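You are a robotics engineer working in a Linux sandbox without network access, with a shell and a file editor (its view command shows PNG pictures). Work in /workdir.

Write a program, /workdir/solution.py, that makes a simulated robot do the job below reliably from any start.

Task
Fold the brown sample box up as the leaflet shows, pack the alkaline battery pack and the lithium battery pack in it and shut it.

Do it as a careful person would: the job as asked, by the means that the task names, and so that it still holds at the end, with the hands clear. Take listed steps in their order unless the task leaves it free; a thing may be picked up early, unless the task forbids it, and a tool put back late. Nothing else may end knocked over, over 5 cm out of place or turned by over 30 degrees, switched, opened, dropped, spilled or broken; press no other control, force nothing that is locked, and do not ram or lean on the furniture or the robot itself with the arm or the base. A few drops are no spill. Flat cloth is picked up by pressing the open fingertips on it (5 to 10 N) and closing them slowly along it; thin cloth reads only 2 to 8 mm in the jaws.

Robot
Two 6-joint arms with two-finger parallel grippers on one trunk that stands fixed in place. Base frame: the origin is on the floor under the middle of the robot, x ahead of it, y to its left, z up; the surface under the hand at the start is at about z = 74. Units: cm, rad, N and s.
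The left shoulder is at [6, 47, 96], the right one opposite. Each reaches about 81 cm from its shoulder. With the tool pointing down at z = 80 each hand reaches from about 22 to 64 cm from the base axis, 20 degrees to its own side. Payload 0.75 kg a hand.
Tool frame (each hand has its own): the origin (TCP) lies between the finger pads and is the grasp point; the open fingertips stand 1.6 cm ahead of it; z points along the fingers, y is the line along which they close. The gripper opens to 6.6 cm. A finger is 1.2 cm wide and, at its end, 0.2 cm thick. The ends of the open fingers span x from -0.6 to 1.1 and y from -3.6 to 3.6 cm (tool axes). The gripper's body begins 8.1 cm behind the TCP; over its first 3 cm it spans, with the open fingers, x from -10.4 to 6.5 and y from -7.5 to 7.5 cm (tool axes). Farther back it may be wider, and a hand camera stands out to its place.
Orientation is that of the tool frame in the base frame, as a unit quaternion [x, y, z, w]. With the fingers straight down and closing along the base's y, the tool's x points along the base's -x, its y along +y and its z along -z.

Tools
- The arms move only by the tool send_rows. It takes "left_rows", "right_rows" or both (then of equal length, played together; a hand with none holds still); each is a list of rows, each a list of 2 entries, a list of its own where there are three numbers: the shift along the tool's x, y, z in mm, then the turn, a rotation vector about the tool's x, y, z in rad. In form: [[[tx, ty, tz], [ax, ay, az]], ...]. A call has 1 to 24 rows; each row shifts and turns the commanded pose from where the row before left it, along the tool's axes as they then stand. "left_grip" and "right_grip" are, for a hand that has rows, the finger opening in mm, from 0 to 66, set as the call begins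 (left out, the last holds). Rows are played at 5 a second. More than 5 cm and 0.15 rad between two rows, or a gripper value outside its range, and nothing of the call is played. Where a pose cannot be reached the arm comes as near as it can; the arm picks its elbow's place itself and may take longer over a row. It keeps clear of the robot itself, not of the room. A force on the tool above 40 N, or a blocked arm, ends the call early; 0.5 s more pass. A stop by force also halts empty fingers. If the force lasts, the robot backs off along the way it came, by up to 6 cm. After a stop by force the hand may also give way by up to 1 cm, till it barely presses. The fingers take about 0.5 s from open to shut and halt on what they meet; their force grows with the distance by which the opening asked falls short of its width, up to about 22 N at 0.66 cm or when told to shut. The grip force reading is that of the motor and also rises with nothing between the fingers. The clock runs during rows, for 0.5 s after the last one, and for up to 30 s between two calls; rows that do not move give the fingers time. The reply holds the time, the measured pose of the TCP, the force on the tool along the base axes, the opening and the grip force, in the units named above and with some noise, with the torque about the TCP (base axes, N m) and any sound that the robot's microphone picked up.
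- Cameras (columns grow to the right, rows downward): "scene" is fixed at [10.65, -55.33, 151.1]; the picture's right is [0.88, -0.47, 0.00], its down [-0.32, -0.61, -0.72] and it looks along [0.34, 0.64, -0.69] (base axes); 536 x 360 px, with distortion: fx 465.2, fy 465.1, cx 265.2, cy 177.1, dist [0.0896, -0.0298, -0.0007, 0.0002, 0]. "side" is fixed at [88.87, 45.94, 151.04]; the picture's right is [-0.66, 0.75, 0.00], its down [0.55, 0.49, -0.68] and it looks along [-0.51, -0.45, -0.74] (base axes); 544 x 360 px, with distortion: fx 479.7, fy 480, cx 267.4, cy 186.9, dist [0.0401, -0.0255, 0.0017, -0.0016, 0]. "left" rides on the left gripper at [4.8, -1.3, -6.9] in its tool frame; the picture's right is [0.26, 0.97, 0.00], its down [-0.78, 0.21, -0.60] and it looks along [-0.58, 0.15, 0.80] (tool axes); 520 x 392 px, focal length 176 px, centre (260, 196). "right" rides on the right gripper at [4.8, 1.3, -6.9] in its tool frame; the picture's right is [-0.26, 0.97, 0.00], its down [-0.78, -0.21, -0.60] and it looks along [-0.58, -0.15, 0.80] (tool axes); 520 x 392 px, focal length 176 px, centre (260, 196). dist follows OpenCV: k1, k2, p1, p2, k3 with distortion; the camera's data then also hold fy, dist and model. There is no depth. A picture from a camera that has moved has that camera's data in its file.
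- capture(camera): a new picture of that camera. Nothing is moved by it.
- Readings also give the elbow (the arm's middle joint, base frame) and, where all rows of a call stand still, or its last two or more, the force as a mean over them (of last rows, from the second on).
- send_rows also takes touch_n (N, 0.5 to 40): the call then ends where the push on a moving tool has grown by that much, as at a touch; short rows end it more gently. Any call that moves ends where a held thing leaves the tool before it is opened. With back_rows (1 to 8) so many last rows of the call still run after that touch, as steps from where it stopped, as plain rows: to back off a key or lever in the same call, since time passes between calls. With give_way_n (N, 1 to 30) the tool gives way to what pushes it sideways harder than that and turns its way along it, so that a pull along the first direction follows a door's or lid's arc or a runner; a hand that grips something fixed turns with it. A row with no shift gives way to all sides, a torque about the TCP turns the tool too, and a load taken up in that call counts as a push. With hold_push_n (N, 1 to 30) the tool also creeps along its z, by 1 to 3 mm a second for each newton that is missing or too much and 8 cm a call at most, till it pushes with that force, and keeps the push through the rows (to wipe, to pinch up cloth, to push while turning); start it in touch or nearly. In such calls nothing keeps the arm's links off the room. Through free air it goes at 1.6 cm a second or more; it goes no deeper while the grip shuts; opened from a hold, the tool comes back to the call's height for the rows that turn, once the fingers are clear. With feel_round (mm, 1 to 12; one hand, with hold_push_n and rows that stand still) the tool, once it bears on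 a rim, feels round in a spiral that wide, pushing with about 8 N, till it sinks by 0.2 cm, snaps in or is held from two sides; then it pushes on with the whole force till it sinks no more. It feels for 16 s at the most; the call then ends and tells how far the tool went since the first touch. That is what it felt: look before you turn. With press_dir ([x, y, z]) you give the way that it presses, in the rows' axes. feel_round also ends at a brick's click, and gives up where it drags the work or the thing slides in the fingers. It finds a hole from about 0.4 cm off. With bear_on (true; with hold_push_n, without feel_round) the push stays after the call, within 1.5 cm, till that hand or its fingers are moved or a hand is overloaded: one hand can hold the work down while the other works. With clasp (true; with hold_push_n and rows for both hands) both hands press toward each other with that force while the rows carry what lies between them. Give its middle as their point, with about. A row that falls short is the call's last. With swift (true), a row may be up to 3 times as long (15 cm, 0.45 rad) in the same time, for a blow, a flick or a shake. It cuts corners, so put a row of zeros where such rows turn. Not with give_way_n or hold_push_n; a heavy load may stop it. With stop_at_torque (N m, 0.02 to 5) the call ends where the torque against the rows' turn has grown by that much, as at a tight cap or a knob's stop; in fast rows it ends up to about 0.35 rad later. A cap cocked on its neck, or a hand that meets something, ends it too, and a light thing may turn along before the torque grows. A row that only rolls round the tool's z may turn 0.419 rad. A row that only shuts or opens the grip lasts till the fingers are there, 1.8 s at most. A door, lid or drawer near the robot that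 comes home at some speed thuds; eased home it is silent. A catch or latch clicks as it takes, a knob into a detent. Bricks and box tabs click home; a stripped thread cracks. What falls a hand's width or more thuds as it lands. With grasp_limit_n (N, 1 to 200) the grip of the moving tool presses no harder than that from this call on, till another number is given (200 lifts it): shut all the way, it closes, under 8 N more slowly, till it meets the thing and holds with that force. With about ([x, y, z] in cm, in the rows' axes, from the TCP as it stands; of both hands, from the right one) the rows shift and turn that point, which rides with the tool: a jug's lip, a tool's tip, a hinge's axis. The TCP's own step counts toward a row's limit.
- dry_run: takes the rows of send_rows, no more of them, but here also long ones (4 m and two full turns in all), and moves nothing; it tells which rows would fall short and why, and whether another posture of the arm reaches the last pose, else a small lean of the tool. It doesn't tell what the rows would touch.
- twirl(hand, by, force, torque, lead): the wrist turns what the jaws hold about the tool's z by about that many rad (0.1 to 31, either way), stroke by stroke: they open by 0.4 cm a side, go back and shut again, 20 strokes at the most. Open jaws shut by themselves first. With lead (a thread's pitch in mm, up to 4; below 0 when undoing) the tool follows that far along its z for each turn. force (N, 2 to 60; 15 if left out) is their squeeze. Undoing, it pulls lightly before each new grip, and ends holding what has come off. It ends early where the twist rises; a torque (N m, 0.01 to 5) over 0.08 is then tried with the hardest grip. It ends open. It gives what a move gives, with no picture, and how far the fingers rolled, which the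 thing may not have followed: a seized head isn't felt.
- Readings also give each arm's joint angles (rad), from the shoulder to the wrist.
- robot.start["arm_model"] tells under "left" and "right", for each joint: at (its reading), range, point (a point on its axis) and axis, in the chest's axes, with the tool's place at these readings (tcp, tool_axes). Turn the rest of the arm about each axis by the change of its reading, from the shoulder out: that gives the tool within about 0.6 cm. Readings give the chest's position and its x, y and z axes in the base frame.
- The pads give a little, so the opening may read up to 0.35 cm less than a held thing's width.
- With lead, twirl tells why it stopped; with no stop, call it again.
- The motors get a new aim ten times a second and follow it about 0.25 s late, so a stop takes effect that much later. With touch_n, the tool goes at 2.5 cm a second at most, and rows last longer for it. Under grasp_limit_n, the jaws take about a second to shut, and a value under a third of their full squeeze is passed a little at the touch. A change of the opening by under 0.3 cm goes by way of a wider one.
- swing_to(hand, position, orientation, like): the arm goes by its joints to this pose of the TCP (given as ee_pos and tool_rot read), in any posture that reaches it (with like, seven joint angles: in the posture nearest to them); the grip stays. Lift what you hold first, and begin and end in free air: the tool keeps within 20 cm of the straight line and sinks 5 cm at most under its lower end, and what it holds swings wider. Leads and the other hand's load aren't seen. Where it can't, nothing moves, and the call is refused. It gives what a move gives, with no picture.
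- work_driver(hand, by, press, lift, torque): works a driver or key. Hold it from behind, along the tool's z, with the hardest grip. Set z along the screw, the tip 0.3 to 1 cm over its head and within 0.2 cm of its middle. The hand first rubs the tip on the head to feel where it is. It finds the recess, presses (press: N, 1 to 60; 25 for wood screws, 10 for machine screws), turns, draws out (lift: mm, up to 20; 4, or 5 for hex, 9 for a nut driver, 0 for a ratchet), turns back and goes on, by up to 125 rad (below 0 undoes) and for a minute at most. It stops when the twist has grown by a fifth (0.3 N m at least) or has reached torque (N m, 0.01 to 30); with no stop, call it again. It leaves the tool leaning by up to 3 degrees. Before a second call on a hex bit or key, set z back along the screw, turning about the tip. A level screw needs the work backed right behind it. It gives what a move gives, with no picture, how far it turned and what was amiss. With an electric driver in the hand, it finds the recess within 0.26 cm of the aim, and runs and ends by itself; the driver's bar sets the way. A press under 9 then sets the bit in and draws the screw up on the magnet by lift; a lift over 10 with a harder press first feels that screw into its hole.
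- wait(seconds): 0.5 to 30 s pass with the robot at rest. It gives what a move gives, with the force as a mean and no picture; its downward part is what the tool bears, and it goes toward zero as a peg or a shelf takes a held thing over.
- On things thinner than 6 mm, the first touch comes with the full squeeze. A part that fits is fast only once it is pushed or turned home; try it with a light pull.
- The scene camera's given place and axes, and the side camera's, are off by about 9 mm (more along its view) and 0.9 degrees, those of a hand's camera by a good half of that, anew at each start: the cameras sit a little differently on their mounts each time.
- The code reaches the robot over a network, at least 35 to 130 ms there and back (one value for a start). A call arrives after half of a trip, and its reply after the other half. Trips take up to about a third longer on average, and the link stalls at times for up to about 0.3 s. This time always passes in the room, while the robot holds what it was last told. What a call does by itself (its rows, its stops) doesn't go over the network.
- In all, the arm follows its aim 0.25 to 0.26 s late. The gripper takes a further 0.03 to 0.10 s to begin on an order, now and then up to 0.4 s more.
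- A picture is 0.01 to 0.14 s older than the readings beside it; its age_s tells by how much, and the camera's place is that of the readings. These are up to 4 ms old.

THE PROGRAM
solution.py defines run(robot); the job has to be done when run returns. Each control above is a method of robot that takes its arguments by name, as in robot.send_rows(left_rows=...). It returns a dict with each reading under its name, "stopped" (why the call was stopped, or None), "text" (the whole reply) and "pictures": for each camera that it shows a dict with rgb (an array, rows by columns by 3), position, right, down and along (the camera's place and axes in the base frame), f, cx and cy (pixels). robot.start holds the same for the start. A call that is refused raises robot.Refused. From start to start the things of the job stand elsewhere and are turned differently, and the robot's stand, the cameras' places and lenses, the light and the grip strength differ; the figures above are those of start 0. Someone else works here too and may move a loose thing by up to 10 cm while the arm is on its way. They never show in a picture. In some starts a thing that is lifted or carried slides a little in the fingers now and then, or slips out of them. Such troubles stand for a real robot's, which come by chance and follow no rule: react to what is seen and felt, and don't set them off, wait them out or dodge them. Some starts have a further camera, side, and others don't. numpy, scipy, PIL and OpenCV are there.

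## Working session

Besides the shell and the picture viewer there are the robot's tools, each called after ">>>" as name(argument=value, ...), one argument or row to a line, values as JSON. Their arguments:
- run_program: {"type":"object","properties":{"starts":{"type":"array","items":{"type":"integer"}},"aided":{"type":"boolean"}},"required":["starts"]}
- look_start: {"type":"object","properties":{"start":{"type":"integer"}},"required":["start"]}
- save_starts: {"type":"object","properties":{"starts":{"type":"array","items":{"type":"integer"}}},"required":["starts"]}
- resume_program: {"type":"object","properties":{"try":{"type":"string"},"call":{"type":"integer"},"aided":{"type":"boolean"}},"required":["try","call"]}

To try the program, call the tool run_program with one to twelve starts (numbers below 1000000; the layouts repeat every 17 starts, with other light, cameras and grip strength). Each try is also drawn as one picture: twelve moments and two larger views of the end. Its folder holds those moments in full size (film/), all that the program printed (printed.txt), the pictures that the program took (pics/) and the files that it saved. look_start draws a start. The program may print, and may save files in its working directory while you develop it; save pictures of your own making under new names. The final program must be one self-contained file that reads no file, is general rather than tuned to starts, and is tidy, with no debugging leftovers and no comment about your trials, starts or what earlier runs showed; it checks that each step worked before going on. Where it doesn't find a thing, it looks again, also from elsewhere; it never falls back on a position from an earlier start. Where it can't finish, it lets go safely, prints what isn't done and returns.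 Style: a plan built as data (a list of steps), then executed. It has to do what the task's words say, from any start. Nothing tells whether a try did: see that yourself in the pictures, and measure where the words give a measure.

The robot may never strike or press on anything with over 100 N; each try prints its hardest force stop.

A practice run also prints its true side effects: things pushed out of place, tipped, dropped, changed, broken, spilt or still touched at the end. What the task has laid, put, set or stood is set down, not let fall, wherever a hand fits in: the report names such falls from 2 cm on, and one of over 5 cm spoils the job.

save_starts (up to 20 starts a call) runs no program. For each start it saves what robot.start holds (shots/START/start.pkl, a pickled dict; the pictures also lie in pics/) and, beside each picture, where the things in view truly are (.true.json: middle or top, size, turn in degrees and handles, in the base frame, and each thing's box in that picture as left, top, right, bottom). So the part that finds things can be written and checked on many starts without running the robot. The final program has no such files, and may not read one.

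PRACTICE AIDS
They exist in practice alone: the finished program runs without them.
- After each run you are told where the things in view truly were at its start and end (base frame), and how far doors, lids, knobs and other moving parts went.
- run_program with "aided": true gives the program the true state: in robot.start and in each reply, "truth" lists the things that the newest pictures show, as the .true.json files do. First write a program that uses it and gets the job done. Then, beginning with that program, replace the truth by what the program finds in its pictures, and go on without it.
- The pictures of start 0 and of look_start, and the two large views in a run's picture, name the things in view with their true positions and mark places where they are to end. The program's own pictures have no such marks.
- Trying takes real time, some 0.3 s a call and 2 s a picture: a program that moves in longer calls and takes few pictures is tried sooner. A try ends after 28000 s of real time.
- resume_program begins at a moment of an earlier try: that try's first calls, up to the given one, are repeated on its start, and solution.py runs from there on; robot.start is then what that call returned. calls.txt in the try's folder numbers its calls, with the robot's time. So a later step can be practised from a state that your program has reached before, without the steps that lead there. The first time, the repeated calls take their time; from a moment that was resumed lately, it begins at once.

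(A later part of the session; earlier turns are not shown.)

```bash
cd /workdir/dev; cat d_fit.py e_move.py
```

```text
# ---------------------------------------------------------------- seeing the box

GRID = 20


def flat_labels():
    """A map of the flat blank: which panel lies at each place, or -1."""
    labels = np.full((50 * GRID, 28 * GRID), -1, np.int32)
    for i, outline in [(i, PANELS[n][3]) for i, n in enumerate(NAMES)] + [(-1, slot) for slot in SLOTS]:
        corners = np.round(((np.array(outline) + [14, 18]) * GRID - 0.5) * 16).astype(np.int32)
        cv2.fillPoly(labels, [corners], i, shift=4)
    return labels


LABELS = flat_labels()


def label_at(points):
    cells = np.clip(np.nan_to_num((points[..., :2] + [14, 18]) * GRID), 0, [28 * GRID - 1, 50 * GRID - 1]).astype(int)
    return LABELS[cells[..., 1], cells[..., 0]]


def blank_edges():
    """Points along all panels' edges: place, tangent, outward way, panel, and the panel joined there or -1."""
    rows = []
    for i, name in enumerate(NAMES):
        for outline in [PANELS[name][3]] + (SLOTS if name == "floor" else []):
            corners = np.c_[np.array(outline, float), np.zeros(len(outline))]
            for a, b in zip(corners, np.roll(corners, -1, 0)):
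                count = int(np.linalg.norm(b - a) / 0.4)
                for share in (np.arange(count) + 0.5) / max(count, 1) if count > 1 else ():
                    point, tangent = a + share * (b - a), unit(b - a)
                    out = np.cross(tangent, EZ)
                    out = -out if label_at(point + 0.1 * out) == i else out
                    rows.append((point, tangent, out, i, label_at(point + 0.1 * out)))
    return [np.array(column) for column in zip(*rows)]


EDGE_POINTS, EDGE_TANGENTS, EDGE_OUT, EDGE_PANEL, EDGE_JOINED = blank_edges()
CARRIED_BY = np.array([[hinge in lineage(name) for hinge in HINGES] for name in NAMES])


def first_hit(poses, eye, points):
    """For rays from the eye through points: the first panel hit (or -1), and how far along (1 at the point)."""
    panel, share = np.full(len(points), -1), np.full(len(points), np.inf)
    for i, name in enumerate(NAMES):
        back = inverse(poses[name])
        origin, rays = apply(back, eye), (points - eye) @ back[:3, :3].T
        face = CARD if origin[2] > CARD / 2 else 0
        t = (face - origin[2]) / np.where(np.abs(rays[:, 2]) < 1e-9, 1e-9, rays[:, 2])
        hit = (t > 0) & (t < share) & (label_at(origin + t[:, None] * rays) == i)
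        panel[hit], share[hit] = i, t[hit]
    return panel, share


def gripper_hulls(width):
    """Convex pieces that cover a gripper, in its tool frame: two fingers, the body and its bracket."""
    def slab(xs, ys, z):
        return [(x, y, z) for x in xs for y in ys]
    fingers = [slab((-0.15, 0.9), (s * width / 2, s * (width / 2 + 0.2)), TIP_Z)
               + slab((-2.3, 2.1), (s * width / 2, s * (width / 2 + 2.8)), -4.0)
               + slab((-2.3, 2.1), (s * width / 2, s * (width / 2 + 2.8)), -8.1) for s in (1, -1)]
    body = slab((-4, 4), (-7.5, 7.5), -8.1) + slab((-4, 4), (-7.5, 7.5), -11) + slab((-4, 4), (-3, 3), -22)
    bracket = slab((-10.4, -4), (-2.5, 2.5), -7.5) + slab((-10.4, -4), (-2.5, 2.5), -13)
    return [np.array(piece) for piece in fingers + [body, bracket]]


def covered(world, view, packs=(), margin=4):
    """The part of a picture that the grippers, the forearms and these packs may cover."""
    mask = np.zeros(view.grey.shape, np.uint8)
    to_camera = inverse(world.camera(view))
    pieces = [apply(to_camera @ pack, PACK_CORNERS) for pack in packs]
    cube = np.array([(x, y, z) for x in (-1, 1) for y in (-1, 1) for z in (-1, 1)])
    for hand in HANDS:
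        hulls = gripper_hulls(view.widths[hand])
        if hand == view.camera:
            pieces += [apply(inverse(world.mount(hand)), hull) for hull in hulls[:2]]
        else:
            tool = to_camera @ world.tool(hand, view.joints[hand])
            joints = apply(to_camera, world.chains[hand].links(view.joints[hand])[1])
            pieces += [apply(tool, hull) for hull in hulls]
            pieces += [np.vstack([joints[a] + 3.5 * cube, joints[b] + 3.5 * cube]) for a, b in ((1, 2), (2, 4))]
    for piece in pieces:
        dense = np.concatenate([(piece[:, None] * t + piece * (1 - t)).reshape(-1, 3) for t in (0, 0.15, 0.3, 0.5)])
        dense = dense[dense[:, 2] > 1]
        if len(dense):
            cv2.fillConvexPoly(mask, cv2.convexHull(np.clip(view.pixels(dense), -3000, 3000).round().astype(np.int32)), 1)
    return cv2.dilate(mask, np.ones((2 * margin + 1,) * 2))


class Edges:
    """The box's edges that a view should show in a given state."""

    def __init__(self, world, view, x, mask):
        self.view, self.mask = view, mask
        self.to_camera = inverse(world.camera(view, x)) @ world.box(x)
        self.poses = poses = panel_poses(world.angles(x))
        eye = inverse(self.to_camera)[:3, 3]
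        stack = np.array([poses[name] for name in NAMES])
        height = ((eye - stack[:, :3, 3]) * stack[:, :3, 2]).sum(1) - CARD / 2
        keep = EDGE_JOINED < EDGE_PANEL
        panel, joined = EDGE_PANEL[keep], EDGE_JOINED[keep]
        rots = stack[panel, :3, :3]
        flat = EDGE_POINTS[keep] + CARD * (height[panel] > 0)[:, None] * EZ
        points, tangents, out = (np.einsum("nij,nj->ni", rots, v) for v in (flat, EDGE_TANGENTS[keep], EDGE_OUT[keep]))
        points += stack[panel, :3, 3]
        pixels, normals = edge_normals(view, self.to_camera, points, tangents, out)
        distance = np.linalg.norm(points - eye, axis=1)
        depth = apply(self.to_camera, points)[:, 2]
        across = np.cross(tangents, (points - eye) / distance[:, None])
        across *= np.sign((across * out).sum(1))[:, None] / (np.linalg.norm(across, axis=1)[:, None] + 1e-9)
        beyond, beyond_at = first_hit(poses, eye, points + 0.2 * across)
        front_at = first_hit(poses, eye, points - 0.05 * across)[1]
        seen = (depth > 3) & view.inside(pixels) & (sample(mask, pixels) == 0)
        seen &= (np.minimum(front_at, beyond_at) > 1 - 0.6 / distance)
        bend = (rots[:, :, 2] * stack[joined, :3, 2]).sum(1)
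        crease = (joined >= 0) & (bend > cosd(12)) & (height[panel] > 0)
        kind = np.where(crease, CREASE, np.where(beyond < 0, OUTLINE, SEAM))
        lengths = np.linalg.norm(view.pixels(apply(self.to_camera, points + 0.4 * tangents)) - pixels, axis=1)
        self.points, self.pixels, self.normals, self.panel, self.kind, self.depth, self.lengths = (
            a[seen] for a in (points, pixels, normals, panel, kind, depth, lengths))

    def strength(self, offsets):
        """How well the picture shows each edge at these offsets along its normal; 1 is barely."""
        view, normals = self.view, self.normals[:, None]
        line = self.pixels[:, None] + normals * offsets[:, None]
        step = np.abs(sample(view.grey, line - normals) - sample(view.grey, line + normals))
        within, beyond = (sample(view.brownness, line + side * normals) for side in (-2.5, 2.5))
        outline = sample(view.warmth, line - normals) - sample(view.warmth, line + normals)
        outline *= (within > 0.27) & (beyond < 0.6 * within)
        wide = np.clip(0.3 * view.lens["f"] / self.depth, 1.5, 6)[:, None, None] * normals
        valley = np.minimum(sample(view.grey, line - wide), sample(view.grey, line + wide)) - sample(view.grey, line)
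        kind = self.kind[:, None]
        strength = np.where(kind == OUTLINE, outline / 9, np.where(kind == CREASE, valley / 3, step / 5))
        return strength * view.inside(line) * (sample(self.mask, line) == 0)

    def jacobian(self, world, x):
        """How each edge moves along its normal with the state."""
        view, jac = self.view, np.zeros((len(self.points), len(x)))
        in_camera = apply(self.to_camera, self.points)
        pull = np.stack([((view.pixels(in_camera + 1e-3 * e) - self.pixels) * self.normals).sum(1) / 1e-3
                         for e in np.eye(3)], 1) @ self.to_camera[:3, :3]
        wrench = np.c_[pull, np.cross(self.points, pull)]
        keys = ["box", "jitter", view.camera] + [(view.camera, k) for k in ("offsets", "sag") if view.camera in HANDS]
        back = inverse(self.to_camera)
        for i in np.concatenate([world.index[key] for key in keys]):
            y = x + 1e-5 * (np.arange(len(x)) == i)
            moved = back @ inverse(world.camera(view, y)) @ world.box(y)
            jac[:, i] = wrench @ np.r_[moved[:3, 3], moved[2, 1], moved[0, 2], moved[1, 0]] / 1e-5
        for k, name in enumerate(HINGES):
            t = self.poses[name]
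            axis = t[:3, :3] @ PANELS[name][2]
            twist = np.r_[np.cross(apply(t, hinge_point(name)), axis), axis] * np.pi / 180
            jac[:, world.index["hinges"][k]] = wrench @ twist * CARRIED_BY[self.panel, k]
        return jac


OUTLINE, CREASE, SEAM = range(3)


def fit_box(world, view, x=None):
    """Fit the model to a picture. Gives the state, its covariance and the share of the edges that were found."""
    world.reset(world.index["jitter"], 0, world.spreads["jitter"])
    mask = covered(world, view, world.packs.values())
    x = world.x.copy() if x is None else x
    cov, share = world.cov, 0.0
    for limit in (30, 24, 16, 10, 6, 4, 3, 2.5):
        edges = Edges(world, view, x, mask)
        if len(edges.points) < 25:
            return x, cov, 0.0
        jac = edges.jacobian(world, x)
        doubt = np.sqrt(np.einsum("ni,ij,nj->n", jac, world.cov, jac))
        reach = np.clip(2.5 * doubt, 2.5, limit)
        offsets = np.arange(-limit, limit + 0.01, 0.25)
        strength = np.minimum(edges.strength(offsets), np.inf if limit < 8 else 4)
        strength = strength * (np.abs(offsets) <= reach[:, None]) * (1 - 0.4 * (offsets / reach[:, None]) ** 2 * (limit > 4))
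        miss = -offsets[strength.argmax(1)]
        found = (strength.max(1) > 1) & (np.abs(miss) < reach - 0.2) & ((edges.kind == OUTLINE) | (reach < 8))
        spread = np.hypot(1.2, 0.15 * view.lens["f"] / edges.depth) * np.where(edges.kind == OUTLINE, 1, 1.5)
        residuals = miss
        for _ in range(3):
            weights = found / spread ** 2 / (1 + (residuals / np.maximum(reach / 4, 0.8)) ** 2)
            new, cov = world.step(x, jac, miss, weights)
            residuals = miss + jac @ (new - x)
        x = new
        sure = edges.kind == OUTLINE
        share = (found & (np.abs(residuals) < 1.5))[sure].sum() / max(sure.sum(), 20)
    return x, cov, share


def agreement(world, view, x):
    """The pixels that speak for a state, less those against: brown where it has card, edges where it has them.

    What is close to the camera counts for no more than it would at 15 cm."""
    mask = covered(world, view, world.packs.values())
    edges = Edges(world, view, x, mask)
    back = inverse(edges.to_camera)
    pixels = np.stack(np.meshgrid(*[np.arange(2, size, 4) for size in view.size]), -1).reshape(-1, 2)
    pixels = pixels[(sample(mask, pixels) == 0) & (sample(view.grey, pixels) > 25)]
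    panel, depth = first_hit(edges.poses, back[:3, 3], apply(back, view.rays(pixels)))
    brown = sample(view.coloured("brown").astype(np.uint8), pixels) > 0
    found = edges.strength(np.arange(-1.5, 1.6, 0.5)).max(1, initial=0) > 1
    areas = 16 * (panel >= 0) * np.minimum(depth / 15, 1) ** 2
    lengths = np.array([6, 2, 3])[edges.kind] * edges.lengths * np.minimum(edges.depth / 15, 1)
    return areas @ np.where(brown, 1, -1) + lengths @ np.where(found, 1, -1)


def weigh(world, views, suppose):
    """Fit the views after suppose() has changed the state. Gives the agreement, the best share found and the state."""
    kept = world.x.copy(), world.cov.copy()
    suppose()
    total, best = 0.0, 0.0
    for view in views:
        x, cov, share = fit_box(world, view)
        total, best = total + agreement(world, view, x), max(best, share)
        if share > 0.4:
            world.x, world.cov = x, cov
    state, (world.x, world.cov) = (world.x, world.cov), kept
    return total, best, state


# ---------------------------------------------------------------- searching the table

CELL = 0.5
MAP = np.stack(np.meshgrid(np.arange(5, 80, CELL), np.arange(-70, 70, CELL), indexing="ij"), -1)
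PACK = np.array([10.8, 5.0, 1.9])
PACK_CORNERS = np.array([(x, y, z) for z in (1, -1) for x, y in ((1, 1), (1, -1), (-1, -1), (-1, 1))]) * PACK / 2


def from_above(world, view, colour, height):
    """A map of a level plane: 1 where the view shows the colour, -1 where it shows another, 0 where it is blind."""
    points = apply(inverse(world.camera(view)), np.dstack([MAP, np.full(MAP.shape[:2], TABLE_Z + height)]))
    pixels = view.pixels(points)
    seen = view.inside(pixels) & (points[..., 2] > 3) & (sample(covered(world, view), pixels) == 0)
    found = (sample(view.coloured(colour).astype(np.float32), pixels) > 0.5).astype(np.uint8)
    found = cv2.morphologyEx(found, cv2.MORPH_CLOSE, np.ones((5, 5)))
    return seen * (2 * found.astype(np.float32) - 1)


def matches(evidence, outlines, rim):
    """For each place on the map, the area that speaks for these outlines there and for a rim of another colour."""
    half = int((max(np.abs(outline).max() for outline in outlines) + rim) / CELL) + 2
    shape = np.zeros((2 * half + 1,) * 2, np.uint8)
    for outline in outlines:
        cv2.fillPoly(shape, [np.round(8 * (outline[:, 1::-1] / CELL + half)).astype(np.int32)], 1, shift=3)
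    shape = 2 * shape.astype(np.float32) - cv2.dilate(shape, np.ones((2 * int(rim / CELL) + 1,) * 2))
    return CELL ** 2 * cv2.filter2D(evidence, -1, shape, borderType=cv2.BORDER_CONSTANT)


def peak(scores, yaws):
    k, i, j = np.unravel_index(scores.argmax(), scores.shape)
    return (*MAP[i, j], yaws[k])


def find_box(world, views, yaws):
    """Search the views for the box in its present shape, at these turns. Tells whether it was found beyond doubt."""
    poses, centre = panel_poses(world.angles()), world.box()[:3, 3]
    panels = [apply(poses[name], np.c_[PANELS[name][3], np.zeros(len(PANELS[name][3]))]) for name in NAMES]
    scores = np.zeros((len(yaws), *MAP.shape[:2]), np.float32)
    for view in views:
        evidence, eye = from_above(world, view, "brown", 0), world.camera(view)[:3, 3] - centre
        for score, yaw in zip(scores, yaws):
            turned = [panel @ turn(yaw * EZ).T for panel in panels]
            score += matches(evidence, [eye + (p - eye) / np.maximum(1 - p[:, 2:] / eye[2], 0.4) for p in turned], 2.5)
    first = peak(scores, yaws)
    reverse = np.cos(yaws - first[2]) < 0
    places = [first] + ([peak(scores[reverse], yaws[reverse])] if reverse.any() else [])
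    results = [weigh(world, views, lambda place=place: world.place_box(*place, 1.5, 0.06)) for place in places]
    results.sort(key=lambda result: -result[1])
    if results[0][1] < 0.15 + max([0.5] + [result[1] for result in results[1:]]):
        return False
    world.x, world.cov = results[0][2]
    return True


def find_pack(world, views, colour):
    """The pose of a pack that lies flat, from the view that shows it best, or None."""
    yaws, best, place = np.radians(np.arange(0, 180, 6)), 25.0, None
    within = (np.abs(MAP - [44, 5]) < [25, 52]).all(2)
    for view in views:
        evidence = from_above(world, view, colour, PACK[2] - 0.3)
        evidence = np.maximum(evidence, 0.2 * evidence)
        scores = np.array([matches(evidence, [PACK_CORNERS[:4] @ turn(yaw * EZ).T], 2.0) * within for yaw in yaws])
        if scores.max() > best:
            best, (x, y, yaw) = scores.max(), peak(scores, yaws)
            place = pose((x, y, TABLE_Z + PACK[2] / 2), turn(yaw * EZ))
    return place


def fit_pack(world, view, colour, place, spreads):
    """Fit a pack's pose to its outline; spreads tell how far it may be off along and about its axes. None if unseen.

    Things of its colour may show behind it, so the pixels are taken from a narrow, a middling and a wide gate in turn."""
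    to_camera, spreads = inverse(world.camera(view)), np.array(spreads)

    def outline(shift):
        pixels = view.pixels(apply(to_camera @ place @ nudge(shift * spreads), PACK_CORNERS))
        return pixels[cv2.convexHull(pixels.astype(np.float32), returnPoints=False)[:, 0]]

    def beyond(shift, points):
        corners = outline(shift)
        normals = (np.roll(corners, -1, 0) - corners)[:, ::-1] * [1, -1]
        return (((points[:, None] - corners) * normals).sum(2) / (np.linalg.norm(normals, axis=1) + 1e-9)).max(1)

    def fit(spots):
        hull = cv2.polylines(np.zeros_like(blob), [cv2.convexHull(spots.astype(np.int32))], True, 1)
        points, shift = np.argwhere(hull & cv2.dilate(border, square))[:, ::-1], np.zeros(6)
        points = points[view.inside(points)]
        for scale in (6, 2, 1) if len(points) > 60 else ():
            shift = least_squares(lambda shift: np.r_[0.3 * beyond(shift, points), shift], shift, loss="cauchy", f_scale=0.3 * scale).x
        return [shift] if (np.abs(beyond(shift, points)) < 2.5).sum() >= max(60, 0.6 * len(points)) else []

    blob, square = cv2.medianBlur(view.coloured(colour).astype(np.uint8), 3), np.ones((3, 3))
    border = (blob - cv2.erode(blob, square)) * (covered(world, view, margin=2) == 0)
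    spots, rim = (np.argwhere(image)[:, ::-1] for image in (blob, border))
    outside = beyond(np.zeros(6), spots) * apply(to_camera, place[:3, 3])[2] / view.lens["f"]
    shifts = [shift for gate in (0.3, 0.9, 1.8) if (outside < gate).sum() > 150 for shift in fit(spots[outside < gate])]
    if not shifts:
        return None
    return place @ nudge(spreads * max(shifts, key=lambda shift: (np.abs(beyond(shift, rim)) < 2).sum() - 3 * shift @ shift))

# ---------------------------------------------------------------- moving

STIFFNESS = np.array([150, 265, 230, 40, 50, 30]) * 100.0    # N cm / rad
FRICTION = np.radians([0.2, 0.35, 0.58, 0.3, 0.33, 0.3])
LOADED_FRICTION = np.radians([0, 1.0, 0, 0, 0, 0])
DROOP = np.radians([0, 1.4, 0.9, 0, 0, 0])


class Aim:
    """A pose that a tool is to truly reach, at so many cm a row, pressing with a force (N, base axes)."""

    def __init__(self, tool, pace=3.0, press=(0, 0, 0), by_joints=False):
        self.tool, self.pace, self.press, self.by_joints = tool, pace, np.array(press, float), by_joints


class Arm:
    """Turns aims into rows, leading each joint by the angle that its friction holds it back."""

    def __init__(self, world, hand, q):
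        self.world, self.hand, self.chain = world, hand, world.chains[hand]
        self.lag = np.zeros((2, 6))
        self.restart(q, self.chain.forward(q))

    def restart(self, q, command):
        self.q, self.command, self.way, self.press = q, command, np.zeros(6), np.zeros(3)

    def lead(self, q, way, press):
        levers = self.chain.weight_levers(q)
        tool, points, axes = self.chain.links(q)
        torque = np.cross(axes, apply(tool, [TIP_X, 0, TIP_Z]) - points) @ press
        learnt = (self.lag[0] * (1 - way) + self.lag[1] * (1 + way)) / 2
        return way * (FRICTION + LOADED_FRICTION * np.abs(levers)) - DROOP * levers + learnt + torque / STIFFNESS

    def posture(self, tool):
        """The readings for a tool pose, with the elbow up and the wrist bent down, and the miss."""
        heading = np.arctan2(*(tool[:2, 3] - self.chain.points[0, :2])[::-1])
        roll = (heading - np.arctan2(*-tool[1::-1, 0]) + np.pi) % (2 * np.pi) - np.pi
        sign = self.chain.axes[0, 2]
        guess = np.array([sign * heading, 0.3, 1.2, 0, 1.4, sign * np.clip(roll, -2.6, 2.6)])
        return self.world.readings_for(self.hand, tool, guess)

    def at_ease(self, tool):
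        """Whether the arm reaches a pose with room to spare."""
        q, miss = self.posture(tool)
        points = self.chain.links(q)[1]
        return (miss < 0.1 and np.linalg.norm(points[4] - points[1]) < 58.8 and abs(q[4]) > 0.3
                and min((q - self.chain.low).min(), (self.chain.high - q).min()) > 0.15)

    def stations(self, aims, q):
        """The joint readings and force for each row along the aims."""
        here, press, out = self.world.tool(self.hand, q), self.press, []
        for aim in aims:
            d = gap(here, aim.tool)
            if aim.by_joints:
                goal, miss = self.posture(aim.tool)
                if miss > 0.3:
                    raise Failed(f"the {self.hand} hand cannot reach {np.round(aim.tool[:3, 3], 1)}")
                count = int(max(np.linalg.norm(d[:3]) / aim.pace, np.abs(goal - q).max() / 0.125)) + 1
                out += [(p, aim.press) for p in np.linspace(q, goal, count + 1)[1:]]
                here, press, q = aim.tool, aim.press, goal
                continue
            count = int(np.ceil(max(np.linalg.norm(d[:3]) / aim.pace, np.linalg.norm(d[3:]) / min(0.11, 0.1 * aim.pace),
                                    np.linalg.norm(aim.press - press) / 4, 0.5)))
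            for share in np.arange(1, count + 1) / count:
                q, miss = self.world.readings_for(self.hand, blend(here, aim.tool, share), q)
                if miss > 0.3:
                    raise Failed(f"the {self.hand} hand cannot reach {np.round(aim.tool[:3, 3], 1)}")
                out.append((q, press + share * (aim.press - press)))
            here, press = aim.tool, aim.press
        return out

    def commands(self, stations, q):
        """The commanded poses that bring the arm from readings q through the stations."""
        out, way = [], self.way
        for target, press in stations:
            way = np.clip(way + (target - q) / 0.001, -1, 1)
            q = target
            out.append((self.chain.forward(q + self.lead(q, way, press)), q, way, press))
        return out

    def learn(self, before, q):
        """Take in how far the joints that just ran freely have fallen short."""
        ran = (np.abs(self.way) == 1) & ((q - before) * self.way > 0.004)
        short = np.clip(self.q - q, -0.01, 0.01) * ran
        self.lag += 0.5 * short * np.array([self.way < 0, self.way > 0])


def row_between(a, b):
    step = inverse(a) @ b
    return [(10 * step[:3, 3]).tolist(), rotvec_of(step[:3, :3]).tolist()]


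class Rig:
    """The robot, driven by true poses."""

    def __init__(self, robot):
        self.robot, self.carrying, self.clicks = robot, False, 0
        self.world = World(robot.start)
        self.casts = {camera: colour_cast(picture["rgb"]) for camera, picture in robot.start["pictures"].items()}
        self.read(robot.start)
        self.arms = {hand: Arm(self.world, hand, self.joints[hand]) for hand in HANDS}

    def read(self, reply):
        self.reply = reply
        self.clicks += str(reply.get("heard")).count("click")
        self.joints = {hand: np.array(reply[hand + "_joint angles"])[JOINTS] for hand in HANDS}
        self.widths = {hand: reply[hand + "_gripper_width"] for hand in HANDS}

    def tool(self, hand):
        return self.world.tool(hand, self.joints[hand])

    def measured(self, hand):
        return pose(self.reply[hand + "_ee_pos"], Rotation.from_quat(self.reply[hand + "_tool_rot"]).as_matrix())

    def wait(self, seconds):
        self.read(self.robot.wait(seconds=seconds))

    def view(self, camera, reply=None):
        picture = (reply or self.robot.capture(camera=camera))["pictures"][camera]
        return View(camera, picture, self.casts[camera], self.joints, self.widths)

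    def swing(self, hand, target):
        """Go through free air by the joints; afterwards the commanded pose is known."""
        arm = self.arms[hand]
        q, _ = arm.posture(target)
        command = arm.chain.forward(q)
        try:
            self.read(self.robot.swing_to(hand=hand, position=command[:3, 3].tolist(),
                                          orientation=Rotation.from_matrix(command[:3, :3]).as_quat().tolist(),
                                          like=np.insert(q, 2, 0).tolist()))
        except self.robot.Refused:
            return
        arm.restart(q, command)

    def move(self, aims, grips=None, free=False, **options):
        """Play {hand: [Aim, ...]} together; grips gives {hand: opening in cm}."""
        plans = {hand: arm.commands(arm.stations(aims[hand], self.joints[hand]), self.joints[hand]) if hand in aims
                 else [(arm.command, arm.q, arm.way, arm.press)] for hand, arm in self.arms.items()}
        rows = [{hand: plan[min(i, len(plan) - 1)] for hand, plan in plans.items()}
                for i in range(max(len(plan) for plan in plans.values()))]
        options.update({hand + "_grip": min(10 * width, 66) for hand, width in (grips or {}).items()})
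        while rows:
            before, rows = self.joints, self.shortened(rows)
            hands = [hand for hand in HANDS if hand in aims or not np.allclose(rows[-1][hand][0], self.arms[hand].command)]
            rows = rows[self.play(hands, rows[:24], options):]
            for hand in aims if free else ():
                self.arms[hand].learn(before[hand], self.joints[hand])

    def shortened(self, rows):
        """The same rows, with those that are too long cut up."""
        last, out = {hand: arm.command for hand, arm in self.arms.items()}, []
        for row in rows:
            steps = [gap(last[hand], state[0]) for hand, state in row.items()]
            count = int(max(max(np.linalg.norm(d[:3]) / 4.8, np.linalg.norm(d[3:]) / 0.145) for d in steps)) + 1
            for share in np.arange(1, count + 1) / count:
                out.append({hand: (blend(last[hand], state[0], share), *state[1:]) for hand, state in row.items()})
            last = {hand: state[0] for hand, state in row.items()}
        return out

    def play(self, hands, rows, options):
        """Send rows and tell how many were done. Card that slides out between the fingers only interrupts them."""
        call = dict(options)
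        for hand in hands:
            commands = [self.arms[hand].command] + [row[hand][0] for row in rows]
            call[hand + "_rows"] = [row_between(a, b) for a, b in zip(commands, commands[1:])]
        try:
            self.read(self.robot.send_rows(**call))
        except self.robot.Refused as refusal:
            raise Failed(f"a move was refused: {refusal}") from None
        for hand in hands:
            arm = self.arms[hand]
            arm.command, arm.q, arm.way, arm.press = rows[-1][hand]
        trouble = self.reply["stopped"] or ("out of reach" in self.reply["text"] and "out of reach")
        if not trouble:
            return len(rows)
        for hand in HANDS if self.reply["stopped"] else hands:
            self.arms[hand].restart(self.joints[hand], self.measured(hand))
        row = re.search(r"row (\d+).*left the tool", trouble)
        if row is None or self.carrying:
            raise Failed(f"a move was stopped: {trouble}")
        return min(int(row[1]), len(rows)) - 1
```

```bash
cd /workdir/dev; cat g_hands.py i_packs.py
```

```text
# ---------------------------------------------------------------- working at the box

PAD_X, PAD_HALF = 0.15, 0.75
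HOLD, CREASE_TORQUE = 18.0, 27.0
NONE = np.zeros(3)
FEW_SHARES, MANY_SHARES = (1, 0.5, 0), (1, 0.75, 0.5, 0.25, 0, -0.25, -0.5)


def tilt(lean):
    return turn(np.radians(np.cross(EZ, lean)))


class Stance:
    """How a hand stands: the side that its camera is on, the degrees by which it leans back from the camera
    and over to a side, its opening, and the side of the finger whose tip is meant."""

    def __init__(self, camera, back=0.0, over=NONE, width=0.0, finger=NONE):
        x = unit(camera)
        self.rot = tilt(over) @ tilt(-back * x) @ np.column_stack([x, np.cross(x, EZ), -EZ])
        self.width = width
        self.tip = np.array([PAD_X, np.sign(self.rot[:, 1] @ finger) * width / 2, TIP_Z])

    def tool_at(self, point):
        return pose(point + PAD_HALF * abs(self.rot[2, 0]) * EZ - self.rot @ self.tip, self.rot)

    def point_of(self, tool):
        return apply(tool, self.tip) - PAD_HALF * abs(tool[2, 0]) * EZ


def pointing(tip, ahead, camera):
    """The tool pose with the fingertips' middle at tip, the fingers pointing ahead and the camera to that side."""
    z = unit(ahead)
    y = unit(np.cross(z, camera))
    rot = np.column_stack([np.cross(y, z), y, z])
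    return pose(tip - rot @ [PAD_X, 0, TIP_Z], rot)


class Lever:
    """A flat stretch of card that turns about one hinge, cut across at a place along that hinge.

    With a length below zero it is the stretch on the floor's side of the hinge."""

    def __init__(self, hinge, length, station=0.0):
        axis = PANELS[hinge][2]
        self.hinge, self.length, self.out = hinge, abs(length), np.sign(length) * np.cross(EZ, axis)
        self.pivot = hinge_point(hinge) + station * np.abs(axis)

    def ray(self, angle):
        return cosd(angle) * self.out + sind(angle) * EZ

    def edge(self, angle):
        return self.pivot + self.length * self.ray(angle)


class Hands:
    """The two hands' moves and looks in the box frame. The bow hand works at the front wall, the stern hand at the lid."""

    def __init__(self, rig):
        self.rig, self.world = rig, rig.world
        self.holding, self.hoped, self.feared, self.attempt = {}, {}, [], 0

    def share_out(self):
        """Give each hand the end of the box that lies on its side."""
        self.bow, self.stern = HANDS if np.cos(self.world.part("box")[5]) < 0 else HANDS[::-1]
        self.near = EX if self.bow == "left" else -EX
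        self.inward = {self.bow: EY, self.stern: -EY}

    def other(self, hand):
        return HANDS[hand == "left"]

    def all_views(self):
        return [self.rig.view(camera) for camera in (*self.world.fixed, *HANDS)]

    def take_in(self, views, outcomes=({},), doubt=1.0, spread=9.0):
        """Keep the outcome, given as {hinge: angle}, that fits the views best. Tells whether they show the box."""
        def suppose(outcome):
            self.world.box_may_have_moved(0.4 * doubt, 0.02 * doubt)
            self.world.hinges_may_have_turned(doubt)
            for hinge, angle in outcome.items():
                self.world.expect(hinge, angle, spread)

        _, share, state = max((weigh(self.world, views, lambda outcome=outcome: suppose(outcome)) for outcome in outcomes),
                              key=lambda result: result[0])
        if share > 0.55:
            self.world.x, self.world.cov = state
            self.world.packs.update({colour: self.world.box() @ place for colour, place in self.world.stowed.items()})
        return share > 0.55

    def look(self, hand):
        """Bring the box's place up to date from a hand's camera, or else from all cameras."""
        if not self.take_in([self.rig.view(hand)]) and not self.take_in(self.all_views()[::-1], doubt=2.5):
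            raise Failed("the box is not where it was")

    def outcomes(self, shares):
        """How the hinges would stand if they had turned by these shares of what was hoped for, or as was feared."""
        now = self.world.angles()
        return [{hinge: now[hinge] + share * (angle - now[hinge]) for hinge, angle in self.hoped.items()}
                for share in shares] + self.feared

    def check(self, hand, y, height=10.0, spread=9.0):
        """Stand aside and see whether the hinges have turned as hoped, part of the way or not at all."""
        close = self.rig.view(hand)
        self.stand_aside(hand, y, height)
        views = [self.rig.view(hand), self.rig.view(self.other(hand)), close]
        if not self.take_in(views, self.outcomes(MANY_SHARES if self.attempt else FEW_SHARES), 2.0, spread):
            raise Failed("the box is not where it was")
        self.hoped, self.feared = {}, []

    def aim_at(self, tool, pace=3.0, press=NONE, by_joints=False):
        box = self.world.box()
        return Aim(box @ tool, pace, box[:3, :3] @ press, by_joints)

    def aim(self, stance, point, pace=3.0, press=NONE, by_joints=False):
        return self.aim_at(stance.tool_at(np.array(point, float)), pace, press, by_joints)

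    def touch(self, hand, point, pace=3.0, press=NONE, by_joints=False):
        """An aim for the shut fingertips at a point in the base frame, leaning as far as the reach needs."""
        inward = (self.world.chains[hand].points[0] - point) * [1, 1, 0]
        lean = np.clip(2.8 * (np.linalg.norm(inward) - 53), 0, 42)
        return Aim(Stance(inward, -lean).tool_at(point), pace, press, by_joints)

    def where(self, hand, stance):
        return stance.point_of(inverse(self.world.box()) @ self.rig.tool(hand))

    def follow(self, hand, *aims, width=None, free=False):
        self.rig.move({hand: aims}, None if width is None else {hand: width}, free=free)

    def rise(self, hand, height):
        """Aims that take the push off a hand where it is and lift its fingertips to a height."""
        tool = self.rig.tool(hand)
        now = apply(tool, [PAD_X, 0, TIP_Z])[2] - TABLE_Z
        self.holding.pop(hand, None)
        if now > height - 0.5:
            return []
        clear = pose(max(4.5 - now, 0) * EZ) @ tool
        return [Aim(tool, 1.0), Aim(clear, 2.0), Aim(clear @ pose((height - max(now, 4.5)) / tool[2, 2] * EZ))]

    def come(self, hand, stance, point, height=9.0):
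        """Bring a hand over the walls to a point in free air."""
        point = np.array(point, float)
        above = point + stance.rot[:, 2] * max(height - point[2], 0) / stance.rot[2, 2]
        self.follow(hand, *self.rise(hand, height), self.aim(stance, above, 4.0, by_joints=True), free=False)
        self.follow(hand, self.aim(stance, point), width=stance.width, free=True)

    def stand_aside(self, hand, y, height=10.0):
        stance = Stance(self.inward[hand], 25, width=self.rig.widths[hand])
        if abs(y) - np.sign(y) * self.where(hand, stance)[1] > 1.0 or hand in self.holding:
            self.come(hand, stance, (0, y, height), height)

    def hold(self, hand, x, y, width=6.0, back=25.0, surface=CARD):
        """Pin the card to the table with the open fingertips."""
        if hand in self.holding and tuple(self.holding[hand][1][:2]) == (x, y):
            return
        stance, point = Stance(self.inward[hand], back, width=width), np.array([x, y, surface])
        self.come(hand, stance, (x, y, max(5, surface + 2.5)))
        self.look(hand)
        self.follow(hand, self.aim(stance, point + 0.8 * EZ, 2.0), self.aim(stance, point, 0.5),
                    self.aim(stance, point, 0.5, -HOLD * EZ))
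        self.holding[hand] = stance, point

    def bench(self, distance):
        """The pose in which the box is worked: across the robot and that far ahead of it."""
        return pose((distance, 2 * self.near[0], TABLE_Z), turn(np.pi * EZ * (self.bow == "left")))

    def way_to_bench(self, distance):
        """The shift and turn that the box needs, as far as they matter. It must not lie too near the robot."""
        miss = gap(self.world.box(), self.bench(distance)) * [1, 1, 0, 0, 0, 1]
        return miss * (np.abs(miss) > [0.5 if miss[0] > 0 else 1.0, 2.5, 0, 0, 0, 0.06])

    def slide(self, hand, distance):
        """Draw the box along the table with the hand that holds it, till it lies square and that far ahead."""
        box, tool, miss = self.world.box(), self.rig.tool(hand), self.way_to_bench(distance)
        if miss.any():
            goal = pose(miss[:3]) @ about(box[:3, 3], miss[3:]) @ tool
            drag = 4 * miss[:3] / max(np.linalg.norm(miss[:3]), 1)
            self.follow(hand, Aim(tool, 1.0, -10 * EZ), Aim(goal, 1.0, drag - 10 * EZ), Aim(goal, 1.0, -HOLD * EZ))
            self.world.x[self.world.index["box"]] += miss
            self.world.box_may_have_moved(0.7, 0.04)

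    def braced(self, hand, *aims):
        """Follow aims while the other hand holds against half of their hardest push."""
        brace = self.aim(*self.holding[self.other(hand)])
        brace.press = -0.5 * max((aim.press * [1, 1, 0] for aim in aims), key=np.linalg.norm) - HOLD * EZ
        self.rig.move({hand: aims, self.other(hand): [brace]})

    def approach(self, hand, stance, lever, start, overhang=0.0):
        self.come(hand, stance, lever.edge(start) + (1 + overhang) * lever.out + 4.5 * EZ)
        self.look(hand)

    def stroke(self, hand, stance, lever, start, top, pushes, dwell, overhang=0.0):
        """Set a finger's pad against a panel's edge, carry the edge up its arc, hold it there and let it back.

        pushes tells, as (angle, N), how hard the pad bears on the edge; at first only friction lifts it.
        The finger comes down outside of card that overhangs the edge."""
        def push(angle):
            return np.interp(angle, *zip(*pushes))

        reach = np.interp(start, (0, 90), (0.8, 1.3))
        depth = min(lever.edge(start)[2], 1.2)
        touch = lever.edge(start) - depth * EZ
        low = -5 * EZ if depth < 0.6 else NONE
        self.follow(hand, self.aim(stance, touch + (reach + overhang) * lever.out + EZ, 2.0),
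                    self.aim(stance, touch + reach * lever.out, 0.5, low))
        self.braced(hand, *[self.aim(stance, touch, 0.4, share * low - push(start) * lever.out) for share in (1, 0.3, 0.3)])

        def station(angle, bearing):
            across = np.interp(angle - start, (0, 15), (0, CREASE_TORQUE * np.interp(angle, (40, 90, 130, 145), (1, 0.6, 0.6, 1.7))))
            press = across / lever.length * lever.ray(angle + 90) - push(angle) * lever.ray(angle)
            tip = lever.edge(angle) - min(depth, lever.length / 4) * lever.ray(max(angle, 80))
            pace = lever.length * np.interp(angle - start, (2, 10, 60), (0.012, 0.04, 0.12 if depth < 0.6 else 0.16))
            return self.aim(stance, tip, pace if bearing else 2 * pace, press * bearing)

        count = int((top - start) / 8) + 2
        self.braced(hand, *[station(a, 1) for a in np.linspace(start + 2, top, count)])
        self.rig.wait(dwell)
        rest = 0.35 * (top - 10)
        self.braced(hand, *[station(a, 0) for a in np.linspace(top - 5, rest, count // 3 + 2)],
                    self.aim(stance, lever.edge(rest) + 1.5 * lever.out), self.aim(stance, lever.edge(rest) + 1.5 * lever.out + 4 * EZ))


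# ---------------------------------------------------------------- the packs

ALKALINE, LITHIUM = "red", "blue"
SLOT = {ALKALINE: NEAR, LITHIUM: FAR}
GRIP_HEIGHT, LIFT = 0.7, 2.6


class Packing(Folding):
    """The packs lie on the left, so the left hand moves them."""

    def lookout(self, hand, x, y):
        """Bring a hand high over the table, with its camera looking down."""
        stance = Stance(-np.sign(y) * EY, 25)
        self.follow(hand, *self.rise(hand, 14), Aim(stance.tool_at(np.array([x, y, TABLE_Z + 20])), 4.0, by_joints=True), width=6.6)

    def search_pack(self, colour):
        """Look for a pack with all cameras, from one place after another."""
        for x, y in ((40, 22), (40, 5), (50, 25), (33, 36)):
            self.lookout("left", x, y)
            place = find_pack(self.world, self.all_views(), colour)
            if place is not None:
                self.world.packs[colour] = place
                return
        raise Failed(f"the {colour} pack is not to be seen")

    def see_pack(self, colour):
        """Measure a pack from the hand above it. Tells whether it was seen."""
        view = self.rig.view("left")
        for guess in (lambda: self.world.packs[colour], lambda: find_pack(self.world, [view], colour)):
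            place = guess()
            for spreads in ([1.5, 1.5, 0.8, 0.08, 0.15, 0.25], [0.4, 0.4, 0.3, 0.05, 0.1, 0.08]):
                place = None if place is None else fit_pack(self.world, view, colour, place, spreads)
            if place is not None and place[2, 2] > 0.6 and abs(place[2, 3] - TABLE_Z - 2.5) < 3:
                self.world.packs[colour] = place
                return True
        return False

    def grip_on(self, pack, side, lean):
        """The tool pose that grips a pack across its middle, with the camera toward one of its ends."""
        return pack @ Stance(side * EX, lean).tool_at((GRIP_HEIGHT - PACK[2] / 2) * EZ)

    def choose_grip(self, pack, goal):
        """The least leaning grip that reaches both places, as (side, lean, the goal turned to suit), or None."""
        arm, ways = self.rig.arms["left"], []
        for lean in (0, 15, -15):
            for side in (1, -1):
                for end in (goal, goal @ pose(rot=turn(np.pi * EZ))):
                    tools = [self.grip_on(place, side, lean) for place in (pack, end)]
                    if all(arm.at_ease(tool) for tool in tools):
                        rolls = [arm.posture(tool)[0][5] for tool in tools]
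                        ways.append((abs(rolls[1] - rolls[0]) + 0.2 * max(np.abs(rolls)), side, lean, end))
            if ways and min(way[0] for way in ways) < 2.8:
                return min(ways, key=lambda way: way[0])[1:]
        return None

    def draw_nearer(self, colour):
        """Drag a pack that is out of reach toward the shoulder with a fingertip."""
        top = self.world.packs[colour][:3, 3] + PACK[2] / 2 * EZ
        shift = 8 * unit((np.array([30, 17, 0]) - top) * [1, 1, 0])
        self.follow("left", *self.rise("left", 9), self.touch("left", top + 7 * EZ, 4.0, by_joints=True), width=0)
        if self.see_pack(colour):
            top = self.world.packs[colour][:3, 3] + PACK[2] / 2 * EZ
            self.follow("left", self.touch("left", top + EZ, 2.0), self.touch("left", top, 0.5, -8 * EZ),
                        self.touch("left", top + shift, 1.5, 0.5 * shift - 8 * EZ))
        self.search_pack(colour)

    def card(self):
        """Points along the card's edges as it is folded now, in the box frame."""
        poses = panel_poses(self.world.angles())
        return np.vstack([apply(poses[name], EDGE_POINTS[EDGE_PANEL == i]) for i, name in enumerate(NAMES)])

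    def take(self, colour, goal):
        """Come down on a pack by stages, looking at each, and grip it. Gives the goal as it suits the grip."""
        height, over = None, max(self.card()[:, 2].max() + 3, 9)
        for _ in range(10):
            pack = self.world.packs[colour]
            if height is None:
                if (way := self.choose_grip(pack, goal)) is None:
                    if self.choose_grip(goal, goal) is None:
                        raise Failed(f"the place for the {colour} pack is out of reach")
                    self.draw_nearer(colour)
                    continue
                (side, lean, end), height = way, 7.0
                self.follow("left", *self.rise("left", over), Aim(self.grip_on(pack, side, lean) @ pose(-over * EZ), 4.0, by_joints=True))
            self.follow("left", Aim(self.grip_on(pack, side, lean) @ pose(-height * EZ), 2.0), width=6.6, free=True)
            if not self.see_pack(colour):
                self.search_pack(colour)
            miss = gap(pack, self.world.packs[colour])
            if np.linalg.norm(miss[:2]) > 2.5 or abs(miss[5]) > 0.35 or self.rig.tool("left")[2, 3] > TABLE_Z + 18:
                height = None
            elif height > 3 or np.linalg.norm(miss[:2]) > 0.8:
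                height = 2.8
            else:
                grip = Aim(self.grip_on(self.world.packs[colour], side, lean), 1.0)
                self.follow("left", grip)
                self.follow("left", *[grip] * 4, width=0)
                if not self.has_pack():
                    raise Failed(f"the fingers have missed the {colour} pack")
                return end
        raise Failed(f"the {colour} pack cannot be gripped")

    def has_pack(self):
        return abs(self.rig.widths["left"] - PACK[1]) < 0.6

    def lift(self, colour):
        """Raise the gripped pack off the table. The fingers have drawn it into their middle."""
        tool, pack = self.rig.tool("left"), self.world.packs[colour]
        y = tool[:3, 1] * np.sign(tool[:3, 1] @ pack[:3, 1])
        x = unit(np.cross(y, pack[:3, 2]))
        pack = pose(pack[:3, 3] - y * (y @ (pack[:3, 3] - tool[:3, 3])), np.column_stack([x, y, np.cross(x, y)]))
        self.rig.carrying, self.held = True, inverse(tool) @ pack
        self.carry(colour, pose(LIFT * EZ) @ pack)

    def carry(self, colour, *places):
        """Take the pack through these places, and see how it then sits in the fingers."""
        self.follow("left", *[Aim(place @ inverse(self.held), 2.5, 2.5 * EZ) for place in places])
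        if not self.has_pack():
            raise Failed(f"the {colour} pack has slipped out")
        tool = self.rig.tool("left")
        seen = fit_pack(self.world, self.rig.view("left"), colour, tool @ self.held, [0.8, 0.1, 0.3, 0.02, 0.1, 0.02])
        self.held = self.held if seen is None else inverse(tool) @ seen
        self.world.packs[colour] = tool @ self.held

    def lower(self, level):
        """Lower the pack by steps till it bears. Tells whether that is at about this level."""
        start, free = self.rig.tool("left"), []
        height = apply(start @ self.held, PACK_CORNERS)[:, 2].min() - TABLE_Z - level
        for rest in [*np.linspace(max(height, 0.9), 0.9, int(max(height, 0) / 1.2) + 2)[1:], *np.arange(0.4, -2, -0.3)]:
            self.follow("left", Aim(pose((rest - height) * EZ) @ start, 0.6, 1.5 * EZ))
            rest, push = height + self.rig.tool("left")[2, 3] - start[2, 3], self.rig.reply["left_ft_force"][2]
            if rest < -0.4 or len(free) > 1 and push > max(free) + (4 if rest < 0.5 else 11):
                break
            if len(free) < 2 or rest > 0.5 and push < max(free) + 2:
                free.append(push)
        return rest < 0.8

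    def let_off(self):
        """Open the fingers a little and draw them up, clear of the pack. Gives the pack's place."""
        self.rig.carrying, tool = False, self.rig.tool("left")
        self.follow("left", *[Aim(tool)] * 3, Aim(tool @ pose(-2 * EZ), 0.7), Aim(tool @ pose(-4.5 * EZ), 1.5), width=5.6)
        self.follow("left", Aim(tool @ pose(-7.5 * EZ)), width=6.6)
        return tool @ self.held

    def leave(self, colour):
        self.world.packs[colour] = self.let_off()
        if not self.see_pack(colour):
            self.search_pack(colour)

    def parking_line(self):
        """From here on to the left the table is not needed for the box."""
        return apply(self.bench(BENCH), EDGE_POINTS)[:, 1].max() + 12

    def parked(self, colour):
        x, y, _ = self.world.packs[colour][:3, 3]
        return abs(x - 33.5) < 4 and y > self.parking_line() - 2 and abs(self.world.packs[colour][1, 0]) < 0.35

    def park(self):
        """Move the nearest pack that is in the way to a free place beside the bench."""
        packs = self.world.packs
        colour, other = sorted(packs, key=lambda colour: (self.parked(colour), packs[colour][0, 3]))
        goals = [pose((33.5, self.parking_line() + y, TABLE_Z + PACK[2] / 2)) for y in (0, 4, 8, 12)]
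        goals = goals if self.parked(other) else goals[2:] + goals[1::-1]
        rim = apply(packs[other], np.linspace(PACK_CORNERS[:4], np.roll(PACK_CORNERS[:4], 1, 0), 5)).reshape(-1, 3)
        goal = max(goals, key=lambda goal: min((np.abs(rim - goal[:3, 3]) - PACK / 2)[:, :2].max(1).min(), 2.3))
        goal = self.take(colour, goal)
        self.lift(colour)
        self.carry(colour, pose(LIFT * EZ) @ goal)
        self.lower(0)
        self.leave(colour)

    def both_parked(self):
        return all(self.parked(colour) for colour in SLOT)

    def packed(self, colour):
        return colour in self.world.stowed

    def lies_in_box(self, colour):
        corners = apply(inverse(self.world.box()) @ self.world.packs[colour], PACK_CORNERS)
        across = corners @ (SLOT[colour] * self.near)
        return (-0.3 < across.min() and across.max() < 6.8 and -5.9 < corners[:, 1].min() and corners[:, 1].max() < 6.6
                and corners[:, 2].max() < CARD + PACK[2] + 0.9)

    def pack_in(self, colour):
        """Carry a pack into its half of the box, no higher than the card under its way needs."""
        slot, coming = 3.15 * SLOT[colour] * self.near + 0.3 * EY, -self.inward["left"]

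        def over(distance, height):
            return self.world.box() @ pose(slot + distance * coming + (height + PACK[2] / 2) * EZ, turn(yaw * EZ))

        def clear(distance):
            card = self.card()
            under = (np.abs(card - slot - distance * coming)[:, :2] < [3.5, 8.5]).all(1)
            return over(distance, card[under, 2].max(initial=LIFT) + 0.7)

        for _ in range(3):
            if (np.abs(self.way_to_bench(BENCH)) > [3, 6, 1, 1, 1, 0.25]).any():
                self.hold_by_roll()
                self.check(self.bow, -14)
        self.stand_aside("right", 30 if self.stern == "right" else -16, 20)
        yaw = np.pi / 2
        goal = self.take(colour, over(0, CARD))
        yaw = rotvec_of((inverse(self.world.box()) @ goal)[:3, :3])[2]
        self.lift(colour)
        distance = (apply(inverse(self.world.box()), self.world.packs[colour][:3, 3]) - slot) @ coming
        start = min(distance, 15) if self.bow == "left" or distance < 20 else 34
        if start > distance:
            self.carry(colour, pose((start - distance) * EY) @ self.world.packs[colour])
        rise = clear(start)[2, 3] - self.world.packs[colour][2, 3]
        self.carry(colour, pose(rise * EZ) @ self.world.packs[colour], clear(start))
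        self.look("left")
        self.carry(colour, *[clear(distance) for distance in np.linspace(start, 0, int(abs(start) / 2.5) + 2)])
        for _ in range(3):
            self.look("left")
            self.carry(colour, clear(0))
            if self.lower(CARD):
                break
            self.carry(colour, clear(0))
        self.leave(colour)
        self.look("left")
        if self.lies_in_box(colour):
            self.world.stowed[colour] = inverse(self.world.box()) @ self.world.packs[colour]
```

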